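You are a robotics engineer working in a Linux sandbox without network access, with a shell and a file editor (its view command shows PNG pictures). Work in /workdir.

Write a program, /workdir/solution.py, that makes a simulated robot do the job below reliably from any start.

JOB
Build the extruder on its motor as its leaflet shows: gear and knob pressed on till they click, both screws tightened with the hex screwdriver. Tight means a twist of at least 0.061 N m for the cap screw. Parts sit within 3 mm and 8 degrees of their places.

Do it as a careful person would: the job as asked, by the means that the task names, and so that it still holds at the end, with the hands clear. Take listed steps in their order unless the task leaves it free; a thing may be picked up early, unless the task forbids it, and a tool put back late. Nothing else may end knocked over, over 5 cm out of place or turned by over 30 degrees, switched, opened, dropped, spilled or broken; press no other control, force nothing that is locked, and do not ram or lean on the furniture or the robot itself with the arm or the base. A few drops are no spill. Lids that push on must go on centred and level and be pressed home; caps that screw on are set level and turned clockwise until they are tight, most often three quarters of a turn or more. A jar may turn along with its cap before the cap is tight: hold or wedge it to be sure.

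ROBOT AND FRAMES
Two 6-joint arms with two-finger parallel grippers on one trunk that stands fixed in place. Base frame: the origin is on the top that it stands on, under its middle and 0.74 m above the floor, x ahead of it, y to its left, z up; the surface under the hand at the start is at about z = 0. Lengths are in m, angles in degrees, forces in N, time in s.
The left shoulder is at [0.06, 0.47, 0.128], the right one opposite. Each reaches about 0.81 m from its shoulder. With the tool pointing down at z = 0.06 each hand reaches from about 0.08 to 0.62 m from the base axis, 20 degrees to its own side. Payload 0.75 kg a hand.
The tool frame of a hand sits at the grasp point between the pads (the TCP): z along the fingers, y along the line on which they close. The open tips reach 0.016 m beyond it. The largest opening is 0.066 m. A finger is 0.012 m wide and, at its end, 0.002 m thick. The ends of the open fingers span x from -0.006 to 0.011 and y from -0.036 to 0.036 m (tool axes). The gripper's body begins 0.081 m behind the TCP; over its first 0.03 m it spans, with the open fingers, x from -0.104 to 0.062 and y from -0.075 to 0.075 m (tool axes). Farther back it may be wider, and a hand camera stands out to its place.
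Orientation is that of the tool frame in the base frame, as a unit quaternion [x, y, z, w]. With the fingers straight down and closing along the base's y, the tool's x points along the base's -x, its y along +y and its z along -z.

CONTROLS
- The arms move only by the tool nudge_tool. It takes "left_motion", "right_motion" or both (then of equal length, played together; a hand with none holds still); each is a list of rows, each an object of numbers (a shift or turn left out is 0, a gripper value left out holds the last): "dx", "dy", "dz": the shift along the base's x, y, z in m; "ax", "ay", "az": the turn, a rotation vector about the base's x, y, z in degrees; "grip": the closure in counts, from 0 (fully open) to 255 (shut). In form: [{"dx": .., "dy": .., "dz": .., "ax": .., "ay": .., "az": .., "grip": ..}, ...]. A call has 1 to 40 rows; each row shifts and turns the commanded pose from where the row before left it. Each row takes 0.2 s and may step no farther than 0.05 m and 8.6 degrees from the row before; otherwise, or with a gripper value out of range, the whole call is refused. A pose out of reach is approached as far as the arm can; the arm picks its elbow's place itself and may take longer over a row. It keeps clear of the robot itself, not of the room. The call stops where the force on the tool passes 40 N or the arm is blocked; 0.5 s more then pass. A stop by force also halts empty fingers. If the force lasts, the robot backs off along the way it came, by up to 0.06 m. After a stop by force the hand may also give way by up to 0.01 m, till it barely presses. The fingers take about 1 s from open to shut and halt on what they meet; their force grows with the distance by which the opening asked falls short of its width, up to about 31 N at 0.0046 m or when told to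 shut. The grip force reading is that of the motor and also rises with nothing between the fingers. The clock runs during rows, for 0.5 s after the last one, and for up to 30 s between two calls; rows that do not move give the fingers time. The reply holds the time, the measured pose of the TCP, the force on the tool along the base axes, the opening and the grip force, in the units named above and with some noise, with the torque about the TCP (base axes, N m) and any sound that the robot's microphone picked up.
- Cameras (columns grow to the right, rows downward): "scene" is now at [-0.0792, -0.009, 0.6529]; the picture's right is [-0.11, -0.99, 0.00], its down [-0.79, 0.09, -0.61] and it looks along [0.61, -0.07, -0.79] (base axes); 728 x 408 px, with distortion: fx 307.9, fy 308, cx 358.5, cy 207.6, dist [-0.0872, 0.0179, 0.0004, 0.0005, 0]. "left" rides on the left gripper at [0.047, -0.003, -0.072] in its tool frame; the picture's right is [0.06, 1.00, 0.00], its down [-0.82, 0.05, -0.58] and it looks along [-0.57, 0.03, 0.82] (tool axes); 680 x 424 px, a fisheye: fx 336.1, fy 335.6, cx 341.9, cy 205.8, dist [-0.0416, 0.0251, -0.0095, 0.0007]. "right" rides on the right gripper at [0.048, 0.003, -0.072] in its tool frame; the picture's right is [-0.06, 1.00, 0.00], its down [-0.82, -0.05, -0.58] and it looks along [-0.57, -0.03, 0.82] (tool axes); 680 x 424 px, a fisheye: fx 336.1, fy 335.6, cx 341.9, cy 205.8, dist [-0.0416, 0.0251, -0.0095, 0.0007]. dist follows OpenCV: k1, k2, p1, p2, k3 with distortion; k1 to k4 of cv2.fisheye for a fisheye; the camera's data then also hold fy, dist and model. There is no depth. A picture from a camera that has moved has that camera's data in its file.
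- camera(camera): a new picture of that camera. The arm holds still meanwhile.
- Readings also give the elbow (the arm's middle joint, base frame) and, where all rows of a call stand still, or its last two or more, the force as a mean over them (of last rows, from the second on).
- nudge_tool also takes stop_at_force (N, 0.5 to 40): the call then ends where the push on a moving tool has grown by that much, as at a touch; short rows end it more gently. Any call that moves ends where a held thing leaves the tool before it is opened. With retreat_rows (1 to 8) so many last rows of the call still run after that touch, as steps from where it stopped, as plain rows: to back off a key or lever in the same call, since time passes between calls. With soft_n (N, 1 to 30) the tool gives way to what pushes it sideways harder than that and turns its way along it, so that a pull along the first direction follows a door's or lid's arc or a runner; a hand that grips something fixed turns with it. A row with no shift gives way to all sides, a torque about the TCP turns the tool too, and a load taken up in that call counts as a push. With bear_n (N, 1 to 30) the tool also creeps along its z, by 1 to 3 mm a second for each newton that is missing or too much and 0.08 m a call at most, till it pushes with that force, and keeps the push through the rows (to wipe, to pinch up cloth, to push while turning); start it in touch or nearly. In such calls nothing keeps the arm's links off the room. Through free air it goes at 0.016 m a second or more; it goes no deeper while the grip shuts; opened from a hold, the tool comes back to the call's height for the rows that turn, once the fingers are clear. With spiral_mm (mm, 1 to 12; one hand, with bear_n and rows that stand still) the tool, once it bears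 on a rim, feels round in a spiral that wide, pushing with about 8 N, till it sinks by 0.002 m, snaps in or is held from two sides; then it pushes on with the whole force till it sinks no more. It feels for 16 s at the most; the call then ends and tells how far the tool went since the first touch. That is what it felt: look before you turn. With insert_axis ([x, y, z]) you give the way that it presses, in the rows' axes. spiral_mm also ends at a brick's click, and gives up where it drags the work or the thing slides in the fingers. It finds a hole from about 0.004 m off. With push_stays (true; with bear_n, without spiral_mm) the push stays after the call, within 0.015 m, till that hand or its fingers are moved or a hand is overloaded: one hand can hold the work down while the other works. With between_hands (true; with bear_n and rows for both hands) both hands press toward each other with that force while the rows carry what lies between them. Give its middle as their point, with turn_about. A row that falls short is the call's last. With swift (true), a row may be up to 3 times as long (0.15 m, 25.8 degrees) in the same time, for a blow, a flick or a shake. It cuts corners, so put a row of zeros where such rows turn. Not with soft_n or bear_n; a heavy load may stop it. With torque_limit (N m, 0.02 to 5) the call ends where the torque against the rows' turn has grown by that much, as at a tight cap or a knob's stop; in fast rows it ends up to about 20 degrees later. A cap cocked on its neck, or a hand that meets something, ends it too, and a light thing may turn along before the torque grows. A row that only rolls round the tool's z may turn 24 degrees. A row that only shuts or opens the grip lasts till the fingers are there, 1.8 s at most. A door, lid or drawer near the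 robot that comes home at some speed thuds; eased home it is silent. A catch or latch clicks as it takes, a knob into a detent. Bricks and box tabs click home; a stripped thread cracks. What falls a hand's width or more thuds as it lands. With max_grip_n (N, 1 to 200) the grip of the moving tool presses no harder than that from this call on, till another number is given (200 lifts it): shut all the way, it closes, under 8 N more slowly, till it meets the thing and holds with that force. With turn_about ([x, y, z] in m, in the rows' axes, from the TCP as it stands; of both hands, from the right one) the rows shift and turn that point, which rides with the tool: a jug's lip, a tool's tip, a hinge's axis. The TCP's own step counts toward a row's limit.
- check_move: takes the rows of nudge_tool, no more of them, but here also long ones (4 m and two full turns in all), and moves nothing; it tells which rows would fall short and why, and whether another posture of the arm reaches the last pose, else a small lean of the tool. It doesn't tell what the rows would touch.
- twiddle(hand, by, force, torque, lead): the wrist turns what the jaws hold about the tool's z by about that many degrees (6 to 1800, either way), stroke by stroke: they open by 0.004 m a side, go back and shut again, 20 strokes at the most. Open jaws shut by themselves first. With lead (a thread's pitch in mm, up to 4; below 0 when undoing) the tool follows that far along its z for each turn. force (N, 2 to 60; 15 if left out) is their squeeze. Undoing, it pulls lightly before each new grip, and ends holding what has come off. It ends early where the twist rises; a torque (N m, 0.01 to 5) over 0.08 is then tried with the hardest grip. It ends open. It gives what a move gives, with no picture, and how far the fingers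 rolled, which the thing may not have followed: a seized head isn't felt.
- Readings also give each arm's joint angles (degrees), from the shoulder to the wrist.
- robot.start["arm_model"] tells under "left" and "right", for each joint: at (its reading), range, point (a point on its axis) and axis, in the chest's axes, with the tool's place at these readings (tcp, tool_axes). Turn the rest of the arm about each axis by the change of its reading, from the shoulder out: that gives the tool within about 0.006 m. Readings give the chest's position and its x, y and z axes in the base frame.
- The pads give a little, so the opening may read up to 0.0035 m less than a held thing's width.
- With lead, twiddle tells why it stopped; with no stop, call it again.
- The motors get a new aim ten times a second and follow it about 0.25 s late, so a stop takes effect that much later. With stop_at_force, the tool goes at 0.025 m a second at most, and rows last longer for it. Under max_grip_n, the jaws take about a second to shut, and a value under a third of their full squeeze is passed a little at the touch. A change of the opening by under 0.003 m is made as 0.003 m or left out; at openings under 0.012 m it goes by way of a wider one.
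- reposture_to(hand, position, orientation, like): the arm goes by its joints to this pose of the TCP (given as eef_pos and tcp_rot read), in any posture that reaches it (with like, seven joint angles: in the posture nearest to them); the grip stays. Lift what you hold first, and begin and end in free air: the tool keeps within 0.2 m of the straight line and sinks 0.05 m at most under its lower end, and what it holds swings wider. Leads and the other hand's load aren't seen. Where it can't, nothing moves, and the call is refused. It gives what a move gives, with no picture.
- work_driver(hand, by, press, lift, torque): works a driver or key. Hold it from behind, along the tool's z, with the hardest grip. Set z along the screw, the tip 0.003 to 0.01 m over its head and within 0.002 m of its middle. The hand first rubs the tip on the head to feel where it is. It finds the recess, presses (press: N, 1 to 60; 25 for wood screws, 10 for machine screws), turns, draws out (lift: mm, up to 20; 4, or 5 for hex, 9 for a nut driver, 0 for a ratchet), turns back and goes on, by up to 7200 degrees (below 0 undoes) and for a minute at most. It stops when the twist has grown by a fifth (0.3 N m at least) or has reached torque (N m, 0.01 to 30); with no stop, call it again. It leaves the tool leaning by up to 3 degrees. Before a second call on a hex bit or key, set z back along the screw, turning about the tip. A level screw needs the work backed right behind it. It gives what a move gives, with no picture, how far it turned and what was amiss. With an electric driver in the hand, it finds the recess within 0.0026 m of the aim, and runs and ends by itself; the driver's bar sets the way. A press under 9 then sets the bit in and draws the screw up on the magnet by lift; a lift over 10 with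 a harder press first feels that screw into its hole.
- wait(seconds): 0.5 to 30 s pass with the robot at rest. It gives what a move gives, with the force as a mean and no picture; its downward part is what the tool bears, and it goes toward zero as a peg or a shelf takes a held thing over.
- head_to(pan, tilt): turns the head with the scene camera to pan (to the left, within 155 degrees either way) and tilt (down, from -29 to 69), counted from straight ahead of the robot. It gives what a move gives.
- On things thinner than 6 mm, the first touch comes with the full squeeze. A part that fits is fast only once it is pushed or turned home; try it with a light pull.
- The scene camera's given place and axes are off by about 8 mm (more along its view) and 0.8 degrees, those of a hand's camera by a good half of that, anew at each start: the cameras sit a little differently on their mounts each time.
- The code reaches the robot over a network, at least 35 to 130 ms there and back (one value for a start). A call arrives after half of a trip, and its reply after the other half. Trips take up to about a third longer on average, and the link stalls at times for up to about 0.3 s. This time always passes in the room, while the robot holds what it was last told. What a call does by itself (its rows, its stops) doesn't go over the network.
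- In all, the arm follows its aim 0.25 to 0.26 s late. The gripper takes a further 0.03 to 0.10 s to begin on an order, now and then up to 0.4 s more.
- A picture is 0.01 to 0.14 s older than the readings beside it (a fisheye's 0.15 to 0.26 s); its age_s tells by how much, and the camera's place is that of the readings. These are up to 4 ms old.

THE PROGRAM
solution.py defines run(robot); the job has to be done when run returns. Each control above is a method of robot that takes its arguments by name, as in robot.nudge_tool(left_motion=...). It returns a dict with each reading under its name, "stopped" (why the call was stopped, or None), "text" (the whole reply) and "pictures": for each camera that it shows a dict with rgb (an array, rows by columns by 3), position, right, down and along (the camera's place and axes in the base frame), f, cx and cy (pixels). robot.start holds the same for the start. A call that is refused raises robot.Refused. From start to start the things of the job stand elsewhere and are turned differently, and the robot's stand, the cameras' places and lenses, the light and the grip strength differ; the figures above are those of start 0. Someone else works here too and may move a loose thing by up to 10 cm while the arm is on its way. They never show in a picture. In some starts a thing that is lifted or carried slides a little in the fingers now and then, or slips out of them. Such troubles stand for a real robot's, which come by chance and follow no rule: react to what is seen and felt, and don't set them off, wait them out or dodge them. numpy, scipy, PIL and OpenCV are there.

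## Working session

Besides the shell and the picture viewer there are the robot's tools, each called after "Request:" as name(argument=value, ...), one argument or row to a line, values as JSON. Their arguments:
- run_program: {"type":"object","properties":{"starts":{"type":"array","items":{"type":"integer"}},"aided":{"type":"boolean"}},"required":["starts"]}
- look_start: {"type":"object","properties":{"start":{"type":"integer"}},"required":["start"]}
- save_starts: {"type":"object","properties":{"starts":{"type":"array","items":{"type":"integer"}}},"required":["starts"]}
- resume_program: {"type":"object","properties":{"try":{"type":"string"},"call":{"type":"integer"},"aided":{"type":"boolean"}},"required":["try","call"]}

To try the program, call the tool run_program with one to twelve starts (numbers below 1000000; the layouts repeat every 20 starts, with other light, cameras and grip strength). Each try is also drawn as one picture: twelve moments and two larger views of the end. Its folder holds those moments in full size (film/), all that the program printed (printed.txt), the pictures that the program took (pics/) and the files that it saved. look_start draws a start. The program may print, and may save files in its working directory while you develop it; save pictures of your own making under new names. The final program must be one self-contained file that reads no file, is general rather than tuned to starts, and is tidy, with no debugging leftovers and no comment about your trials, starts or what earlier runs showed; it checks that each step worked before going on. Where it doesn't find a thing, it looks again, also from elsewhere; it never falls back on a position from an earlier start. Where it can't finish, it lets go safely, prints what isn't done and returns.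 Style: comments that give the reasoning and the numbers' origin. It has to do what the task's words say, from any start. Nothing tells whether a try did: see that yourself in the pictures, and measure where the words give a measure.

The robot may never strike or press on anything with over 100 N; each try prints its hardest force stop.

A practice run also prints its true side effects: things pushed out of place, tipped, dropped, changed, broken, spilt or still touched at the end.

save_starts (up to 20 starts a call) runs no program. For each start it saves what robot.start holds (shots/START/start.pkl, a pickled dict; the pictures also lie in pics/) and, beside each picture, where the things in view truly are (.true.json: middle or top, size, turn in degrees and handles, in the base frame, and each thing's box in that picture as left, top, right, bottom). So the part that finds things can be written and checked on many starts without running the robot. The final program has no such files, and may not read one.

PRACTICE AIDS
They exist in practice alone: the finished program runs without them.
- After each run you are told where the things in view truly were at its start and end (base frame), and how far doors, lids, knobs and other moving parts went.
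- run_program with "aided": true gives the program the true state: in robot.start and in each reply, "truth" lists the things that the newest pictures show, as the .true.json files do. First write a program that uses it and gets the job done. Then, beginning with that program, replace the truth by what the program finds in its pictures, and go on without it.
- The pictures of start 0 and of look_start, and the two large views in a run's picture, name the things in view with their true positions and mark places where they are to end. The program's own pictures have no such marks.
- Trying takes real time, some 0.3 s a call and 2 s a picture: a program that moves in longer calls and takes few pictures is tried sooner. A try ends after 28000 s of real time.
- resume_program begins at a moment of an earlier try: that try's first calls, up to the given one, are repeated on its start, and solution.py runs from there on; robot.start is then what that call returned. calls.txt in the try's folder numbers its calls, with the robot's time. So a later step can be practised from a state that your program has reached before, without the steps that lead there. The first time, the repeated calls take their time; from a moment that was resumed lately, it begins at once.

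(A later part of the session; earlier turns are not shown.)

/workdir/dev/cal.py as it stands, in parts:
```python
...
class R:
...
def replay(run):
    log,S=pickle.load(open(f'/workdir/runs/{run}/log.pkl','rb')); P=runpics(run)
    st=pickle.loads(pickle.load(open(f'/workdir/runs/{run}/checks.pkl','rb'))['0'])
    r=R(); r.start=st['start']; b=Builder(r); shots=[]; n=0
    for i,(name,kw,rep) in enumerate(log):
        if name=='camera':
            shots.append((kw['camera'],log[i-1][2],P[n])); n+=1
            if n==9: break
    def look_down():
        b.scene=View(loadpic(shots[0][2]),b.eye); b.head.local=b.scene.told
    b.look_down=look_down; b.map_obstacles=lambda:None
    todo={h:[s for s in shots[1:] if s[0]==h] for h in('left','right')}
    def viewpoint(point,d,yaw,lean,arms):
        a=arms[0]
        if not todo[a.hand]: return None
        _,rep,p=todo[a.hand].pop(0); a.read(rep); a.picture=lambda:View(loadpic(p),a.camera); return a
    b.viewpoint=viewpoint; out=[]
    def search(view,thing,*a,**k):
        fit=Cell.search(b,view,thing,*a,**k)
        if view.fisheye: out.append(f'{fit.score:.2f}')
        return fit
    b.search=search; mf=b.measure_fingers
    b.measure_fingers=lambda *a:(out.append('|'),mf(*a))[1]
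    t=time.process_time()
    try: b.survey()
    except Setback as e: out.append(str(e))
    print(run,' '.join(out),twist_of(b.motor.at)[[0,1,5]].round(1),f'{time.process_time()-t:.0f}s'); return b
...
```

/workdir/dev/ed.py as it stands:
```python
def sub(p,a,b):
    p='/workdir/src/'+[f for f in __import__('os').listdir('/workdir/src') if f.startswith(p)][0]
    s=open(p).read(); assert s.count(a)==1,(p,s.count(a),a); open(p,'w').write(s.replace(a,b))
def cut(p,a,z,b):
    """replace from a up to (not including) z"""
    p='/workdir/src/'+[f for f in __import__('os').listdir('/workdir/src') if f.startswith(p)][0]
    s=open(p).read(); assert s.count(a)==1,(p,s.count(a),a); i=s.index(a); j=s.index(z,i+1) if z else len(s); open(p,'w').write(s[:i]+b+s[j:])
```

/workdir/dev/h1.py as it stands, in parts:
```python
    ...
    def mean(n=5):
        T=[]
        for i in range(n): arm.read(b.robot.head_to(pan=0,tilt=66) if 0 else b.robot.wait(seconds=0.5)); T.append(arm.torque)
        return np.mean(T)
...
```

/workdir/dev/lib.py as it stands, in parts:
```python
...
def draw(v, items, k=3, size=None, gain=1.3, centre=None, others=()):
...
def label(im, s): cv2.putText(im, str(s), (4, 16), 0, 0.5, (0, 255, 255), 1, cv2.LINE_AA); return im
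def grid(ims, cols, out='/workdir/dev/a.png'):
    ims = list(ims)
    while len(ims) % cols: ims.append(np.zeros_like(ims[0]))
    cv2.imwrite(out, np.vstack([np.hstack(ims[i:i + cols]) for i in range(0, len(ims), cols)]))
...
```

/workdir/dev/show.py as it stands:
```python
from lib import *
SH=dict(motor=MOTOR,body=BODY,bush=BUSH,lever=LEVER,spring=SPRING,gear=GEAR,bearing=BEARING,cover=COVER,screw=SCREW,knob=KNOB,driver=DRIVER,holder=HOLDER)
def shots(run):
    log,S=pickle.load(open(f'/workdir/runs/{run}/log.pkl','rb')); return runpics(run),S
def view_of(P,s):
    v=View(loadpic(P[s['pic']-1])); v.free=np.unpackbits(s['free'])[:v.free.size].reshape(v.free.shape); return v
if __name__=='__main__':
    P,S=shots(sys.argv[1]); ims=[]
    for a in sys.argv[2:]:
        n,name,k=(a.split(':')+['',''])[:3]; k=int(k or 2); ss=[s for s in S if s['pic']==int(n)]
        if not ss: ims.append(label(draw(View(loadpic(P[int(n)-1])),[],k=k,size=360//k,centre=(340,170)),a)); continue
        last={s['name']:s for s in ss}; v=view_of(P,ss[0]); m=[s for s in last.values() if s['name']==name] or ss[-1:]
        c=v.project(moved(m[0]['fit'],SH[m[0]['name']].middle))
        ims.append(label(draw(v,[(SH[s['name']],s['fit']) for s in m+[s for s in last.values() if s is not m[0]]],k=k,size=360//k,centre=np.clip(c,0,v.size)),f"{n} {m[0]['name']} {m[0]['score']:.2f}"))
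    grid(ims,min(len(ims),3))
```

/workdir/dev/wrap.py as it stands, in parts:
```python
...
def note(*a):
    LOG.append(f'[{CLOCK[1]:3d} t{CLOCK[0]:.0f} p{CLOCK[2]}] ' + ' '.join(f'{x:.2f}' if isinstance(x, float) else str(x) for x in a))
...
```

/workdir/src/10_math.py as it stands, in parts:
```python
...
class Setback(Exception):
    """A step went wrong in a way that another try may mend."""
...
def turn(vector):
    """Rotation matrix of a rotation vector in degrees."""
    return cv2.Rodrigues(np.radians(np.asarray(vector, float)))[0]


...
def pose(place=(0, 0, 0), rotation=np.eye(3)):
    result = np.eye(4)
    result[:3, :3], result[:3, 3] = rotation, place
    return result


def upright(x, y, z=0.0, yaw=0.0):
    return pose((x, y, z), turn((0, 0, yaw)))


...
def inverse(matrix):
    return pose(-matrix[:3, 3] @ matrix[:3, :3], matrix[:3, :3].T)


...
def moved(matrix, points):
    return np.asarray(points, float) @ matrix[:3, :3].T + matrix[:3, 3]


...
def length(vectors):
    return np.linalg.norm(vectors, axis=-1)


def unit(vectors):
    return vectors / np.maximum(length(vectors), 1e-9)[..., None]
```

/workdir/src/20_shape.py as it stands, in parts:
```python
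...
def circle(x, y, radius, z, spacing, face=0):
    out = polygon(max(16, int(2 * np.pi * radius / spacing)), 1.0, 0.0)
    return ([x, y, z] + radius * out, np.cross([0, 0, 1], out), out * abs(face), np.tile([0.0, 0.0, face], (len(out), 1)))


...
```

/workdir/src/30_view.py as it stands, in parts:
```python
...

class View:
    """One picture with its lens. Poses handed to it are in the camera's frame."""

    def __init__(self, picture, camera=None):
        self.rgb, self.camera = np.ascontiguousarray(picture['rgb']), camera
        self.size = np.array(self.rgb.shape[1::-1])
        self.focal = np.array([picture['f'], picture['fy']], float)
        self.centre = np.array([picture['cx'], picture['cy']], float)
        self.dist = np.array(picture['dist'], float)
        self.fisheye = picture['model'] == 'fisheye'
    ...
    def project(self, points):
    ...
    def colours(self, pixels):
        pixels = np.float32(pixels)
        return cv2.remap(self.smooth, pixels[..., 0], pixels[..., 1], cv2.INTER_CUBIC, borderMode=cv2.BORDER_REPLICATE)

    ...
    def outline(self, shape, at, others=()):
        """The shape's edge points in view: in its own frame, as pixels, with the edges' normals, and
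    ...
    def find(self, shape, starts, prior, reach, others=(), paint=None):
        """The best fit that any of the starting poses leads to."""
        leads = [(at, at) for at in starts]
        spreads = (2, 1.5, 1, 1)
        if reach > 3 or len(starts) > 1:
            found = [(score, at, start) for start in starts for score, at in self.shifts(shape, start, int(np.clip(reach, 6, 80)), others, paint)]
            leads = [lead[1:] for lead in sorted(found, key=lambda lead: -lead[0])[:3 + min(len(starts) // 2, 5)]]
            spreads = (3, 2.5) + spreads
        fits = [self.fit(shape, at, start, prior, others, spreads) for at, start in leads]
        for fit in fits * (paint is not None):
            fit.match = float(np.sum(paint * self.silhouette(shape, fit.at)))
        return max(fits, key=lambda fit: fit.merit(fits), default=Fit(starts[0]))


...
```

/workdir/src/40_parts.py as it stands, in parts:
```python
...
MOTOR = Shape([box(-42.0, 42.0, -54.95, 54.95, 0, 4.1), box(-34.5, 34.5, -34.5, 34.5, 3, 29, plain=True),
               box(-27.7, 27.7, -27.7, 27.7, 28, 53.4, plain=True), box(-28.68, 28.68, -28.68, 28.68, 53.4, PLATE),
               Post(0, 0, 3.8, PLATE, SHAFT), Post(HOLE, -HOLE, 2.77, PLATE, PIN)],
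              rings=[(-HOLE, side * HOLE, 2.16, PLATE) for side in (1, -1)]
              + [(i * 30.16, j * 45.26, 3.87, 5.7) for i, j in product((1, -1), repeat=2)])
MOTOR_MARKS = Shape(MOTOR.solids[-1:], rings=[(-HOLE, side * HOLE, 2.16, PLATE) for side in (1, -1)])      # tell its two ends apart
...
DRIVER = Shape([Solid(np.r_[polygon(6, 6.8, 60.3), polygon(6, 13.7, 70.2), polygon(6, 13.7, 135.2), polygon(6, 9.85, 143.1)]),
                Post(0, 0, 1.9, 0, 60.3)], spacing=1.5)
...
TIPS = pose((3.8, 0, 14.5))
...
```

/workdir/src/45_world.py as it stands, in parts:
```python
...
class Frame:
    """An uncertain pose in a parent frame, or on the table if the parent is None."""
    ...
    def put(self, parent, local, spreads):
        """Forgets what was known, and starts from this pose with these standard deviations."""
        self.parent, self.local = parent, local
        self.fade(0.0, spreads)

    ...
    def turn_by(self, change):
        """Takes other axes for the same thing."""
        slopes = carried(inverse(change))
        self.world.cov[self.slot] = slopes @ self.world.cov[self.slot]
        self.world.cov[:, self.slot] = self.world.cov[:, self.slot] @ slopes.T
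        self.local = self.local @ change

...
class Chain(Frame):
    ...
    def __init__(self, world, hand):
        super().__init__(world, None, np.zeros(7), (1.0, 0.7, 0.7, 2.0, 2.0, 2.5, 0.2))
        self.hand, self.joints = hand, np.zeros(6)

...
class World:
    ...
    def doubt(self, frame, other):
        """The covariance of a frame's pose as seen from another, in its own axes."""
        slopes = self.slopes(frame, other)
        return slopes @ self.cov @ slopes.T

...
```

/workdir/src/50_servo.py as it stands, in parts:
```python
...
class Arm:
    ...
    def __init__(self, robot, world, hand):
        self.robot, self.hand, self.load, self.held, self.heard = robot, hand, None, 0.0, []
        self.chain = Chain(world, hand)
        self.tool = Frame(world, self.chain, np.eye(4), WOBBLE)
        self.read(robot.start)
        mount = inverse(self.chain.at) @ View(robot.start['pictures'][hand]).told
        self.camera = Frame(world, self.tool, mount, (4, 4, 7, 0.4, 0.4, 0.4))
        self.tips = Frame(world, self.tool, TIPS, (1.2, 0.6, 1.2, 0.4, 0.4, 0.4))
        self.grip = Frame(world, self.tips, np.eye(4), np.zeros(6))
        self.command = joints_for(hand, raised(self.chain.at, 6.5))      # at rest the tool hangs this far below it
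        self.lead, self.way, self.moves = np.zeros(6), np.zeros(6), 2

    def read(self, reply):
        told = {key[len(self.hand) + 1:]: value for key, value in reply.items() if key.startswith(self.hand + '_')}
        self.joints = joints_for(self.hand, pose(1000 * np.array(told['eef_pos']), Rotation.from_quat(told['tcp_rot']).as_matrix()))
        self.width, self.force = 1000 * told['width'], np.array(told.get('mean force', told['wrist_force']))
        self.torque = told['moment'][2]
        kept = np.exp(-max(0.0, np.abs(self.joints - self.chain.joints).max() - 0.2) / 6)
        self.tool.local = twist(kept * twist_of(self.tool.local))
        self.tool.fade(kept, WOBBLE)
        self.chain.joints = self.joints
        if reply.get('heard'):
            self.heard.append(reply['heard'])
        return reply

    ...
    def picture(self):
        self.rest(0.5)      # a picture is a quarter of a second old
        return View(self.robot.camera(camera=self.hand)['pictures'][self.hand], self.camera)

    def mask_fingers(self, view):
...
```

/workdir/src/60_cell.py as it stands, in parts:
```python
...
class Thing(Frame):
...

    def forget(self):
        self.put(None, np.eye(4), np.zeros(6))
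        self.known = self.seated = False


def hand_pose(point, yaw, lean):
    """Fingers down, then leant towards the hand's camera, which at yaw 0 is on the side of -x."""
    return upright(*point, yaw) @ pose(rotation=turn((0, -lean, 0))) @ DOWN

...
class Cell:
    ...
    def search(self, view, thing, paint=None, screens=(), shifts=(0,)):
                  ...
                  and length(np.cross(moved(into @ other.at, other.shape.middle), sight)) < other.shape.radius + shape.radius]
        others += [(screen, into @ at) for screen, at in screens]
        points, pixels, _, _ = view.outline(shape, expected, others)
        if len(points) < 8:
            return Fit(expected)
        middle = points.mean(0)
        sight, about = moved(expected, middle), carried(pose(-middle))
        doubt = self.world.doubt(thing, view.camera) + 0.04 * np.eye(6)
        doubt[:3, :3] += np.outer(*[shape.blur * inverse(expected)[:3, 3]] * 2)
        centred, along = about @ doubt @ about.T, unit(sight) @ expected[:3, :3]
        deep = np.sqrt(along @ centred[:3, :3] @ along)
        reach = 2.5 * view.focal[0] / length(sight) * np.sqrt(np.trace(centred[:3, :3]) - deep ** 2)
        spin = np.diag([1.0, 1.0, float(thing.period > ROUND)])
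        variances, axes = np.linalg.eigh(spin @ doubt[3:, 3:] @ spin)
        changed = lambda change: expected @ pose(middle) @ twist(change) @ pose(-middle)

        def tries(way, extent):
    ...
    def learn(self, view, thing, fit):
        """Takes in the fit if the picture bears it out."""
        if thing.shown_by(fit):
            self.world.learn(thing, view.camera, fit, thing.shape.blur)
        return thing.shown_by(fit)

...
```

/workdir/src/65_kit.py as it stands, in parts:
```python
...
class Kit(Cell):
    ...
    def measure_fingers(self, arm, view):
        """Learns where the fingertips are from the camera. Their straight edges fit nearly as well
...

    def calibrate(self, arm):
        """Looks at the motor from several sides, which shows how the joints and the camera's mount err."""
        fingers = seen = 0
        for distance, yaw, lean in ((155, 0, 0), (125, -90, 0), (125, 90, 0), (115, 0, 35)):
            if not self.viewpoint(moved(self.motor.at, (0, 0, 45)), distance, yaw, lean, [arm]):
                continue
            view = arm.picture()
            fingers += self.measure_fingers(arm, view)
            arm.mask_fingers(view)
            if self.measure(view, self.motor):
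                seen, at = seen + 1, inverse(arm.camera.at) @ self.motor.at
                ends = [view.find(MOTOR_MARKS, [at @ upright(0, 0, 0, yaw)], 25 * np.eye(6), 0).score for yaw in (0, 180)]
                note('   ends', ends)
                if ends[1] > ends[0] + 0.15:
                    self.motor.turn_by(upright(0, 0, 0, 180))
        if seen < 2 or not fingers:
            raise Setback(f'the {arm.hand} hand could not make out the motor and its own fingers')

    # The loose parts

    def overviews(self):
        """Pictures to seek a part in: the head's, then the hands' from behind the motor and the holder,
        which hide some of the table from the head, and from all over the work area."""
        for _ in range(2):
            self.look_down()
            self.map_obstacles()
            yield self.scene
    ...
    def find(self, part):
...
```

View /workdir/dev/a.png

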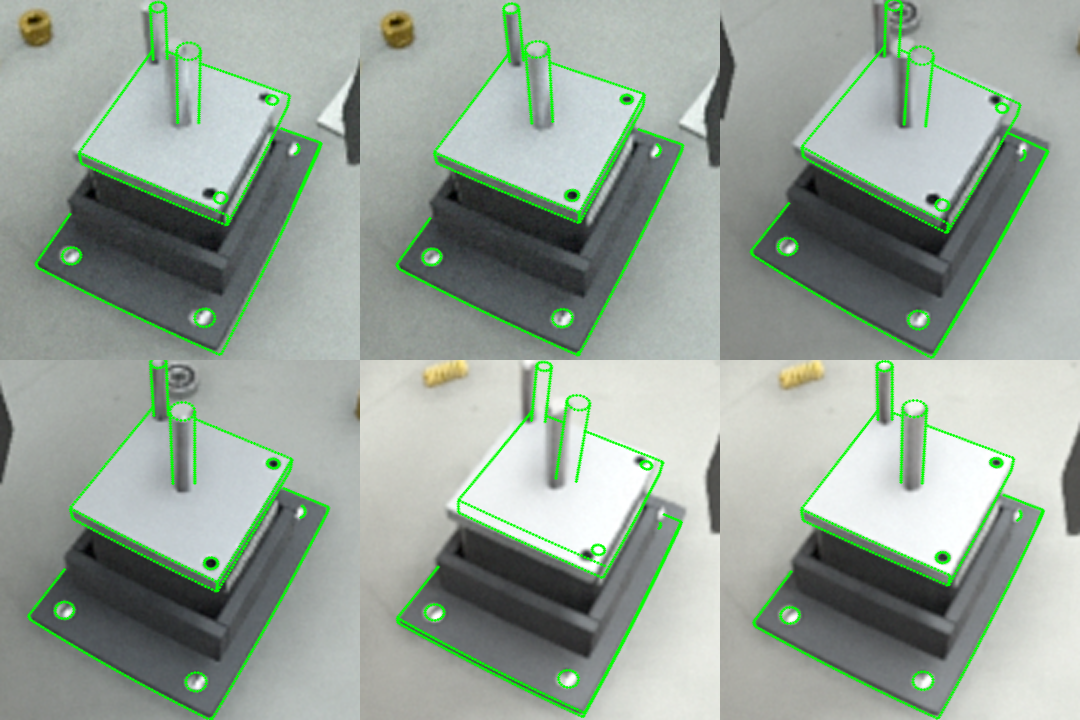

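```bash
cd /workdir/dev; python3 - <<'E'
from ed import *
# calibration
cut('65','    def calibrate(self, arm):','    # The loose parts','''    def measure_motor(self, view):
        """While the arm's errors are unknown, a fit may cling to the base plate alone, with a score under
        0.6 instead of 0.65 to 0.8. So it is tried again, tipped each way about that plate."""
        motor, fit = self.motor, self.search(view, self.motor)
        expected, prior = inverse(view.camera.at) @ motor.at, np.linalg.inv(self.world.doubt(motor, view.camera) + 0.04 * np.eye(6))
        for _ in range(2):
            starts = [fit.at @ pose(rotation=turn((a, b, 0))) for a, b in product((-3, 0, 3), repeat=2)]
            fit = max([fit] + [view.fit(MOTOR, at, expected, prior, (), WIDE) for at in starts], key=lambda fit: fit.score)
        note('   motor', fit.score)
        if fit.score < 0.6:
            return False
        self.learn(view, motor, fit)
        ends = [view.find(MOTOR_MARKS, [fit.at @ upright(0, 0, 0, yaw)], 25 * np.eye(6), 0).score for yaw in (0, 180)]
        note('   ends', ends)
        if ends[1] > ends[0] + 0.15:
            motor.turn_by(upright(0, 0, 0, 180))
        return True

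    def calibrate(self, arm):
        """Looks at the motor from several sides, which shows how the joints and the camera's mount err."""
        arm.forget()
        fingers, seen = False, []
        for distance, yaw, lean in ((155, 0, 0), (125, -90, 0), (125, 90, 0), (115, 0, 35)):
            if self.viewpoint(moved(self.motor.at, (0, 0, 45)), distance, yaw, lean, [arm]):
                view = arm.picture()
                fingers |= self.measure_fingers(arm, view)
                arm.mask_fingers(view)
                seen.append(self.measure_motor(view))
        if sum(seen) < max(2, len(seen) - 1) or not fingers:
            raise Setback(f'the {arm.hand} hand could not make out the motor and its own fingers')

''')
sub('30','''class View:
''','''NARROW, WIDE = (2, 1.5, 1, 1), (3, 2.5, 2, 1.5, 1, 1)      # how many pixels off a fit looks for edges, round by round


class View:
''')
sub('30','''        leads = [(at, at) for at in starts]
        spreads = (2, 1.5, 1, 1)
''','''        leads, spreads = [(at, at) for at in starts], NARROW
''')
sub('30','''            spreads = (3, 2.5) + spreads
''','''            spreads = WIDE
''')
sub('45','''        super().__init__(world, None, np.zeros(7), (1.0, 0.7, 0.7, 2.0, 2.0, 2.5, 0.2))
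''','''        super().__init__(world, None, np.zeros(7), np.zeros(7))
''')
sub('50','''        mount = inverse(self.chain.at) @ View(robot.start['pictures'][hand]).told
        self.camera = Frame(world, self.tool, mount, (4, 4, 7, 0.4, 0.4, 0.4))
        self.tips = Frame(world, self.tool, TIPS, (1.2, 0.6, 1.2, 0.4, 0.4, 0.4))
''','''        self.mount = inverse(self.chain.at) @ View(robot.start['pictures'][hand]).told
        self.camera, self.tips = (Frame(world, self.tool, at, np.zeros(6)) for at in (self.mount, TIPS))
''')
sub('50','''    def read(self, reply):
''','''    def forget(self):
        """Goes back to what the robot tells of itself, with the errors that it owns to."""
        self.chain.put(None, np.zeros(7), (1.0, 0.7, 0.7, 2.0, 2.0, 2.5, 0.2))
        self.camera.put(self.tool, self.mount, (4, 4, 7, 0.4, 0.4, 0.4))
        self.tips.put(self.tool, TIPS, (1.2, 0.6, 1.2, 0.4, 0.4, 0.4))

    def read(self, reply):
''')
sub('60',"doubt[:3, :3] += np.outer(*[shape.blur * inverse(expected)[:3, 3]] * 2)","doubt[:3, :3] += np.outer(*[shape.blur * inverse(expected)[:3, 3]] * 2) * (not thing.seated)")
E
python3 - <<'E'
import re
p='/workdir/dev/cal.py'; s=open(p).read()
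s=s.replace("b.search=search; mf","b.search=search; globals()['note']=lambda *a:a[0]=='   motor' and out.append(f'>{a[1]:.2f}'); import lib; lib.note=note; mf")
open(p,'w').write(s)
E
(python3 cal.py 035_start27 033_start27 033_start21 035_start46 033_start30 033_start20 033_start22 033_start23 033_start25 | grep start > r1.txt &  python3 cal.py 033_start29 033_start31 033_start34 033_start37 033_start44 035_start22 035_start29 035_start30 035_start44 | grep start > r2.txt; wait); cat r1.txt r2.txt
```

```text
035_start27 | 0.55 >0.73 | 0.82 >0.82 | 0.73 >0.73 | 0.77 >0.77 | 0.66 >0.68 | 0.76 >0.77 | 0.70 >0.71 | 0.72 >0.72 [340.7 -76.   -0.1] 28s
033_start27 | 0.57 >0.71 | 0.78 >0.78 | 0.72 >0.72 | 0.76 >0.77 | 0.69 >0.69 | 0.73 >0.73 | 0.75 >0.75 | 0.71 >0.71 [341.1 -75.7   0. ] 27s
033_start21 | 0.57 >0.72 | 0.81 >0.81 | 0.74 >0.74 | 0.80 >0.80 | 0.70 >0.70 | 0.71 >0.71 | 0.77 >0.78 | 0.80 >0.80 [344.8 -78.7   0.3] 28s
035_start46 | 0.61 >0.62 | 0.63 >0.64 | 0.71 >0.71 | 0.71 >0.71 | 0.61 >0.61 | 0.72 >0.72 | 0.78 >0.78 | 0.70 >0.70 [298.7  21.    0.4] 27s
033_start30 | 0.56 >0.74 | 0.77 >0.77 | 0.69 >0.70 | 0.78 >0.78 | 0.69 >0.69 | 0.72 >0.72 | 0.77 >0.77 | 0.76 >0.76 [341.7 -78.7   0.1] 29s
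033_start20 | 0.75 >0.75 | 0.80 >0.80 | 0.73 >0.73 | 0.78 >0.78 | 0.65 >0.65 | 0.68 >0.69 | 0.68 >0.69 | 0.72 >0.72 [287.8 -80.4  -0.5] 29s
033_start22 | 0.65 >0.65 | 0.78 >0.78 | 0.70 >0.71 | 0.72 >0.72 | 0.66 >0.66 | 0.74 >0.74 | 0.75 >0.76 | 0.72 >0.72 [336.3 -30.6  -0.6] 27s
033_start23 | 0.74 >0.74 | 0.77 >0.78 | 0.74 >0.74 | 0.82 >0.82 | 0.73 >0.73 | 0.76 >0.76 | 0.75 >0.75 | 0.77 >0.78 [343.4  69.    0.6] 28s
033_start25 | 0.77 >0.77 | 0.81 >0.81 | 0.76 >0.76 | 0.81 >0.81 | 0.66 >0.66 | 0.78 >0.78 | 0.76 >0.76 | 0.78 >0.78 [338.5 -28.7   0.1] 27s
033_start29 | 0.65 >0.66 | 0.72 >0.73 | 0.72 >0.72 | 0.80 >0.80 | 0.73 >0.73 | 0.75 >0.75 | 0.76 >0.76 | 0.76 >0.76 [340.8  69.1  -0.6] 28s
033_start31 | 0.74 >0.74 | 0.70 >0.70 | 0.77 >0.77 | 0.79 >0.79 | 0.68 >0.68 | 0.78 >0.78 | 0.78 >0.78 | 0.75 >0.75 [289.7  19.5  -0.3] 26s
033_start34 | 0.74 >0.76 | 0.81 >0.81 | 0.79 >0.79 | 0.81 >0.81 | 0.64 >0.64 | 0.72 >0.73 | 0.70 >0.70 | 0.74 >0.74 [ 294.3 -129.1    0.3] 25s
033_start37 | 0.72 >0.72 | 0.77 >0.77 | 0.72 >0.72 | 0.75 >0.75 | 0.74 >0.74 | 0.76 >0.76 | 0.79 >0.79 | 0.78 >0.78 [293.4 -75.8   0.1] 28s
033_start44 | 0.75 >0.75 | 0.82 >0.82 | 0.82 >0.82 | 0.80 >0.80 | 0.64 >0.64 | 0.69 >0.69 | 0.69 >0.70 | 0.72 >0.72 [293.7 -30.2  -0.2] 27s
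035_start22 | 0.66 >0.66 | 0.78 >0.78 | 0.69 >0.69 | 0.72 >0.72 | 0.64 >0.64 | 0.74 >0.74 | 0.75 >0.75 | 0.73 >0.73 [336.3 -30.2  -0.5] 28s
035_start29 | 0.68 >0.68 | 0.71 >0.72 | 0.71 >0.71 | 0.79 >0.79 | 0.72 >0.74 | 0.73 >0.73 | 0.76 >0.76 | 0.76 >0.76 [340.8  69.4  -0.5] 26s
035_start30 | 0.72 >0.72 | 0.80 >0.80 | 0.72 >0.73 | 0.77 >0.77 | 0.70 >0.70 | 0.73 >0.73 | 0.77 >0.77 | 0.77 >0.77 [341.3 -78.9   0.2] 28s
035_start44 | 0.74 >0.74 | 0.82 >0.82 | 0.81 >0.81 | 0.77 >0.77 | 0.64 >0.64 | 0.67 >0.67 | 0.69 >0.70 | 0.74 >0.74 [293.9 -30.   -0.2] 27s
```

```bash
cd /workdir/dev; python3 - <<'E'
from ed import *
sub('65','''        if fit.score < 0.6:
            return False
        self.learn(view, motor, fit)
''','''        if not self.learn(view, motor, fit):
            return False
''')
E
cat > tip.py <<'E'
from show import *
ims=[]
for a in sys.argv[1:]:
    run,ns=a.split(':'); P,S=shots(run)
    for n in map(int,ns.split(',')):
        s=[s for s in S if s['pic']==n and s['name']=='driver'][0]; v=view_of(P,s)
        c=v.project(s['fit'][:3,3]); im=draw(v,[],k=8,size=26,centre=c); o=np.round(c-13)
        pts=v.outline(DRIVER,s['fit'])[1]
        im=np.ascontiguousarray(im[::-1,::-1])
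        for q in pts: cv2.circle(im,tuple(np.round((q-o+0.5)*8-0.5).astype(int)),1,(0,255,0),-1)
        ims.append(label(np.ascontiguousarray(im[::-1,::-1]),f'{run[-2:]}:{n}'))
grid(ims,5)
E
python3 tip.py 035_start46:109,110,113,117,135 035_start46:150,151,153,155,157 035_start22:117,118,119,120,124 035_start29:121,122,123,157,160
```

```text
(no output)
```

View /workdir/dev/a.png

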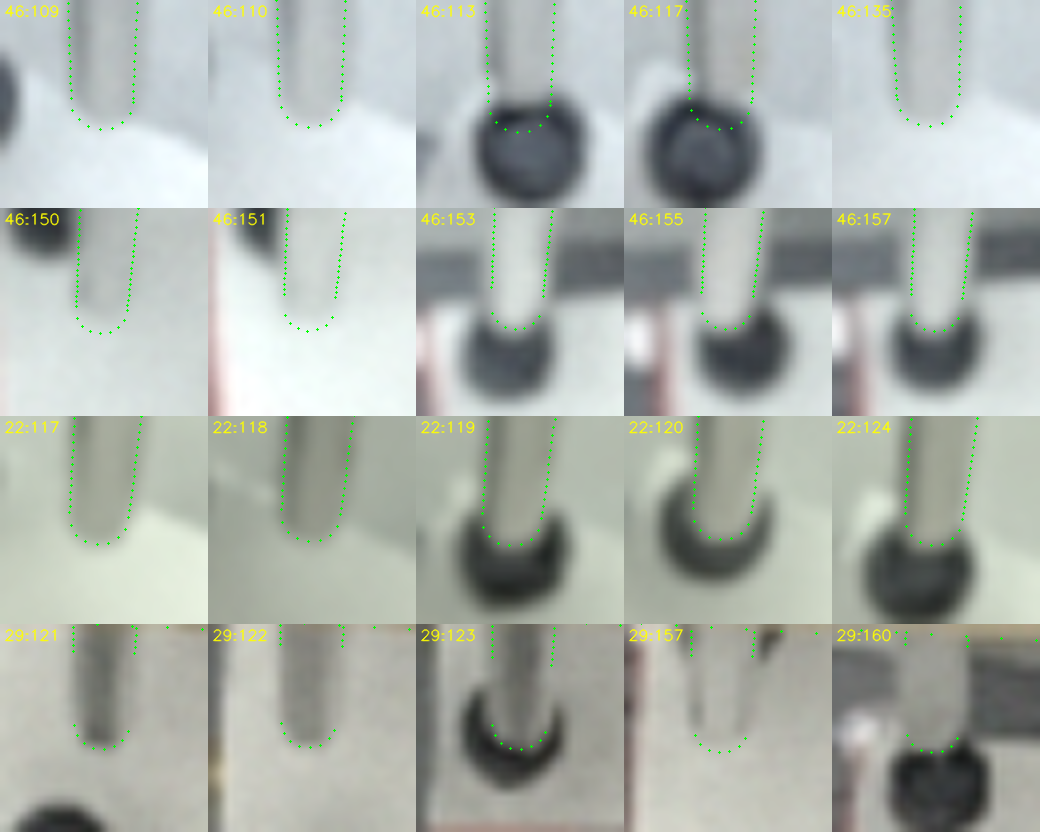

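```bash
cd /workdir/dev; cat > tip2.py <<'E'
from show import *
for run in sys.argv[1:]:
    P,S=shots(run); out=[]
    for s in S:
        if s['name']!='driver' or 'driver' not in s['held']: continue
        if any(o is not s and o['pic']==s['pic'] and o['name']=='driver' for o in S[:[id(x) for x in S].index(id(s))]): continue
        scr=[o for o in S if o['pic']==s['pic'] and o['name']=='screw']
        if not scr: continue
        v=view_of(P,s); at=s['fit']
        eye=inverse(at)[:3,3]; away=unit(-eye*(1,1,0))
        arc=np.array([turn((0,0,a))@away for a in range(-50,51,25)])
        shifts=np.arange(-3,3.01,0.1)
        px=v.project(moved(at,shifts[:,None,None,None]*away+np.array([1.1,2.7])[:,None,None]*arc))
        b=np.log(v.colours(px.reshape(len(shifts),-1,2)).sum(-1)+30).reshape(len(shifts),2,-1).mean(-1)
        b2=v.colours(px.reshape(len(shifts),-1,2)).mean(-1).reshape(len(shifts),2,-1).mean(-1)
        st=b2[:,0]-b2[:,1]; i=st.argmax()
        head=moved(inverse(at)@scr[0]['before'],(0,0,35)); hp=head-eye*head[2]/(eye[2]-head[2])*1; hp=head+(eye-head)*(-head[2])/(eye[2]-head[2])
        out.append(f"{s['pic']}:{shifts[i]:+.1f}({b[i,0]-b[i,1]:.2f},{length(hp[:2]):.0f})")
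    print(run,' '.join(out))
E
python3 tip2.py 035_start46 035_start22 035_start29 035_start30 035_start44
```

```text
035_start46 108:-3.0(0.14,10) 109:-3.0(0.15,9) 110:-3.0(0.10,10) 111:+0.7(0.05,2) 112:+3.0(0.04,2) 113:-3.0(0.06,3) 114:+2.7(0.04,2) 115:-3.0(0.11,2) 116:+1.0(-0.01,3) 117:+1.3(0.03,3) 118:-3.0(0.04,3) 119:-3.0(0.09,3) 120:+1.2(0.04,3) 121:+3.0(0.02,3) 122:+3.0(0.06,3) 123:+0.9(0.03,4) 124:+2.7(0.02,3) 133:-3.0(0.02,7) 134:-3.0(0.20,11) 135:-3.0(0.10,10) 149:+0.5(-0.14,3) 150:-2.7(0.08,9) 151:-2.9(0.08,9) 152:+0.8(0.14,3) 153:+1.5(0.14,3) 154:+2.8(0.13,3) 155:+0.1(0.12,3) 156:-0.3(0.10,4) 157:+3.0(0.11,3)
035_start22 116:-3.0(0.09,8) 117:-3.0(0.09,11) 118:-3.0(0.11,11) 119:-1.6(0.08,2) 120:-1.5(0.10,1) 121:-1.1(0.12,0) 122:-0.6(0.12,2) 123:-1.7(0.09,2) 124:+3.0(0.03,3) 125:-1.6(0.08,2) 126:+2.9(0.01,3) 127:-1.8(0.12,2) 128:-1.7(0.11,1) 129:-1.8(0.09,2)
035_start29 120:+2.7(0.07,5) 121:-3.0(0.13,9) 122:-3.0(0.13,14) 123:-1.2(0.01,1) 124:-2.0(-0.03,3) 125:-1.6(0.03,1) 126:-1.4(-0.08,3) 127:-1.3(-0.03,1) 128:+3.0(0.05,5) 129:+2.5(-0.15,4) 130:+3.0(-0.08,5) 131:-3.0(0.07,7) 132:-1.4(-0.13,5) 133:+1.4(0.00,4) 134:-3.0(0.11,19) 135:-3.0(0.14,16) 155:-3.0(0.10,7) 156:-3.0(0.08,12) 157:-2.7(0.08,8) 158:+0.6(0.16,3) 159:+3.0(0.09,3) 160:+3.0(0.07,4) 161:-0.9(0.16,0) 162:+1.3(0.15,1) 163:-1.5(0.09,2) 164:+3.0(0.07,3) 165:+3.0(0.11,2) 166:+2.8(0.09,3) 167:-1.4(0.20,3) 168:+1.1(0.17,3) 169:+0.5(0.06,10)
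035_start30 124:-3.0(0.05,8) 125:-3.0(0.18,12) 126:-3.0(0.22,11) 127:+2.4(0.00,3) 128:+1.0(0.03,3) 129:-3.0(0.13,1) 138:-3.0(0.06,7) 139:-3.0(0.22,13) 140:-3.0(0.13,11) 141:-1.9(0.03,2) 142:-2.0(0.08,2) 143:-2.0(0.11,3) 144:-1.8(0.03,2) 145:+3.0(-0.01,4) 146:+1.9(-0.00,3) 147:-2.0(0.16,11) 148:-3.0(0.09,9) 149:-3.0(0.17,13) 150:+3.0(-0.09,4) 151:+1.3(-0.07,4) 152:+2.6(-0.05,4) 153:-2.2(-0.01,3) 154:-0.7(-0.01,3) 155:+0.4(-0.03,3) 156:-0.7(-0.01,4) 157:-0.5(-0.02,3)
035_start44 109:-2.7(-0.13,9) 110:-3.0(0.11,8) 111:-0.4(0.14,12) 112:-1.5(0.04,3) 113:-1.8(0.11,2) 114:+1.3(0.03,0) 115:-3.0(-0.03,3) 116:-3.0(0.08,3) 117:-1.7(0.02,3) 118:+1.7(0.01,3) 119:+0.9(0.07,11) 120:-3.0(0.16,11) 121:-3.0(0.14,12) 122:+3.0(-0.13,6) 123:+1.9(-0.12,4) 124:+2.9(-0.12,4) 125:+3.0(-0.13,4) 126:-3.0(-0.06,4) 127:+3.0(-0.13,5)
```

```bash
cd /workdir/dev; sed -i 's/away=unit(-eye/away=unit(eye/' tip2.py; python3 tip2.py 035_start46 035_start22 035_start29 035_start30 035_start44
```

```text
035_start46 108:+3.0(0.04,10) 109:-3.0(0.00,9) 110:+2.0(0.01,10) 111:-1.6(0.66,2) 112:-1.2(0.82,2) 113:-1.8(0.63,3) 114:-1.4(0.70,2) 115:-1.7(0.69,2) 116:-1.6(0.56,3) 117:-1.6(0.54,3) 118:-1.7(0.70,3) 119:-1.5(0.62,3) 120:-1.7(0.55,3) 121:-1.6(0.61,3) 122:-1.8(0.60,3) 123:-1.5(0.61,4) 124:-1.7(0.57,3) 133:+2.1(0.50,7) 134:-3.0(0.02,11) 135:-2.9(0.01,10) 149:+0.4(0.47,3) 150:+1.8(-0.00,9) 151:-3.0(-0.00,9) 152:+0.1(0.75,3) 153:+0.2(0.66,3) 154:+0.1(0.70,3) 155:+0.0(0.61,3) 156:+0.1(0.62,4) 157:+0.1(0.73,3)
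035_start22 116:+3.0(0.47,8) 117:+3.0(0.01,11) 118:+3.0(0.02,11) 119:+0.1(0.84,2) 120:+0.1(0.71,1) 121:+0.1(0.93,0) 122:+0.4(0.63,2) 123:+0.5(0.64,2) 124:+0.3(0.72,3) 125:+0.2(0.78,2) 126:+0.2(0.79,3) 127:+0.3(0.86,2) 128:+0.4(0.87,1) 129:+0.2(0.88,2)
035_start29 120:-0.2(0.54,5) 121:+3.0(0.03,9) 122:+2.5(0.02,14) 123:-0.1(0.84,1) 124:+0.1(0.80,3) 125:-0.1(0.93,1) 126:+0.1(0.82,3) 127:-0.3(0.44,1) 128:-0.1(0.37,5) 129:-0.2(0.58,4) 130:+0.8(0.41,5) 131:+2.0(0.57,7) 132:+0.5(0.44,5) 133:-0.1(0.41,4) 134:+2.2(-0.00,19) 135:+2.3(0.00,16) 155:+2.4(0.71,7) 156:-3.0(0.01,12) 157:-3.0(0.06,8) 158:+0.0(1.01,3) 159:+0.0(0.99,3) 160:+0.1(0.90,4) 161:-0.1(1.12,0) 162:-0.1(0.99,1) 163:-0.1(0.88,2) 164:+0.0(0.94,3) 165:+0.1(1.17,2) 166:+0.0(0.98,3) 167:+0.1(0.75,3) 168:+0.1(0.77,3) 169:-1.7(0.28,10)
035_start30 124:+2.8(0.74,8) 125:-2.9(0.02,12) 126:-2.5(0.13,11) 127:-0.3(0.85,3) 128:+0.1(0.92,3) 129:-1.6(0.10,1) 138:+1.7(0.68,7) 139:-3.0(0.05,13) 140:-3.0(0.05,11) 141:+0.0(0.59,2) 142:+0.1(0.68,2) 143:+0.1(0.75,3) 144:+0.1(0.57,2) 145:+0.1(0.55,4) 146:-0.1(0.65,3) 147:+0.4(0.61,11) 148:+2.2(0.02,9) 149:+3.0(0.02,13) 150:+0.1(0.56,4) 151:+0.1(0.58,4) 152:+0.3(0.64,4) 153:+0.1(0.57,3) 154:+0.3(0.56,3) 155:+0.2(0.42,3) 156:+0.3(0.64,4) 157:+0.3(0.64,3)
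035_start44 109:+3.0(-0.04,9) 110:+3.0(0.01,8) 111:+3.0(0.02,12) 112:+0.2(0.65,3) 113:+0.2(0.52,2) 114:-2.8(0.63,0) 115:-1.8(0.35,3) 116:-1.7(0.34,3) 117:+0.0(0.54,3) 118:-0.1(0.57,3) 119:+2.6(0.24,11) 120:+3.0(0.03,11) 121:+3.0(0.03,12) 122:+1.6(0.47,6) 123:+1.2(0.39,4) 124:+0.1(0.43,4) 125:+0.1(0.32,4) 126:+3.0(0.25,4) 127:+2.1(0.39,5)
```

```bash
cd /workdir/dev; grep -h "lowered" ../runs/035_start{29,30,44,46}/log.txt >/dev/null; for s in 29 30 44 46; do awk '/STEP 11/{f=1} /STEP 14/{f=0} f' ../runs/035_start$s/log.txt | grep "lowered\|placed\|SETB\|  lower" | sed 's/  */ /g' | cut -c1-110; done; grep -n "merit" ../src/*.py | grep -v "fit.merit\|merit, \|not merit"
```

```text
[824 t1283 p132] SETBACK tighten a screw the screw binds before its head is down
[908 t1424 p143] lower -1.02 lag -1.02 push -0.64
[908 t1424 p143] lowered [ 0.09 0.34 4.98 -0.03 -0.06 -0.37]
[913 t1430 p144] placed driver [-0.25 0.01 0.34 1.62 3.1 -0.73] True
[1200 t1874 p177] lower 35.41 lag 6.27 push 5.58
[1200 t1874 p177] lowered [-0.44 0.53 41.42 0.29 0.62 -0.42]
[1210 t1888 p178] lower 35.37 lag 6.25 push 6.64
[1210 t1888 p178] lowered [-0.01 0.02 41.37 0.06 0.51 -0.2 ]
[1227 t1910 p179] lower -2.12 lag -2.12 push 0.79
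[1227 t1910 p179] lowered [ 0.56 -0.99 3.87 -0.07 -0.1 -0.24]
[1232 t1916 p180] placed driver [-0.67 0.52 0.63 1. 3.24 0.23] True
[670 t1074 p129] SETBACK tighten a screw the driver has slid in the fingers
[691 t1116 p131] lower -0.70 lag -0.86 push 0.54
[691 t1116 p131] lowered [ 0.44 0.16 5.3 -0.12 -0.01 -0.05]
[696 t1122 p132] placed driver [-0.25 0.08 0.06 -0.76 1.2 -0.11] True
[1006 t1566 p159] lower -1.34 lag -1.34 push -0.55
[1006 t1566 p159] lowered [-0.14 0.52 4.66 0.08 0.23 -0.3 ]
[1011 t1573 p160] placed driver [-0.47 -0.07 -0.12 -1.16 2.08 -0.5 ] True
[920 t1430 p129] lower 33.61 lag 5.47 push 5.70
[920 t1430 p129] lowered [ 3.88 2.89 39.61 0.52 -0.98 -0.06]
[924 t1434 p130] SETBACK put the driver back the driver has turned in the fingers
[956 t1485 p132] lower -0.36 lag -0.36 push 0.07
[956 t1485 p132] lowered [-0.32 0.23 5.64 -0.01 -0.13 0.13]
[961 t1492 p133] placed driver [-0.31 0.06 -0.27 -0.43 1.12 -0.36] True
[912 t1448 p126] lower 0.03 lag 0.03 push -1.02
[912 t1448 p126] lowered [-1.92 -0.14 6.03 -0.09 0.12 0.12]
[917 t1454 p127] placed driver [-0.65 -0.03 -0.25 -1.36 2.31 0.06] True
[917 t1454 p127] SETBACK tighten a screw the bit does not find the recess
[1001 t1588 p137] lower -0.84 lag -0.84 push -0.72
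[1001 t1588 p137] lowered [-0.32 1.11 5.16 0.34 -0.13 0.07]
[1006 t1594 p138] placed driver [-0.44 -0.57 -0.27 -1.79 -0.5 -0.07] True
[1201 t1962 p165] lower 34.97 lag 3.33 push 7.10
[1201 t1962 p165] lowered [ 1.18 1.78 40.97 0.45 0.3 -0.65]
[1217 t1983 p166] lower 0.16 lag -3.62 push 0.32
[1217 t1983 p166] lowered [-0.9 -0.69 6.16 0.05 0.41 -0.21]
[1222 t1989 p167] placed driver [-0.21 0.13 0.32 2.2 0.46 0.07] True
../src/30_view.py:228:    def merit(self, rivals=()):
../src/65_kit.py:90:        if merit < 0.58:
../src/65_kit.py:240:        self.inspected.append((spots[0], found if merit else None))
../src/65_kit.py:258:                lead += fits[1].merit(fits) - fits[0].merit(fits)
```

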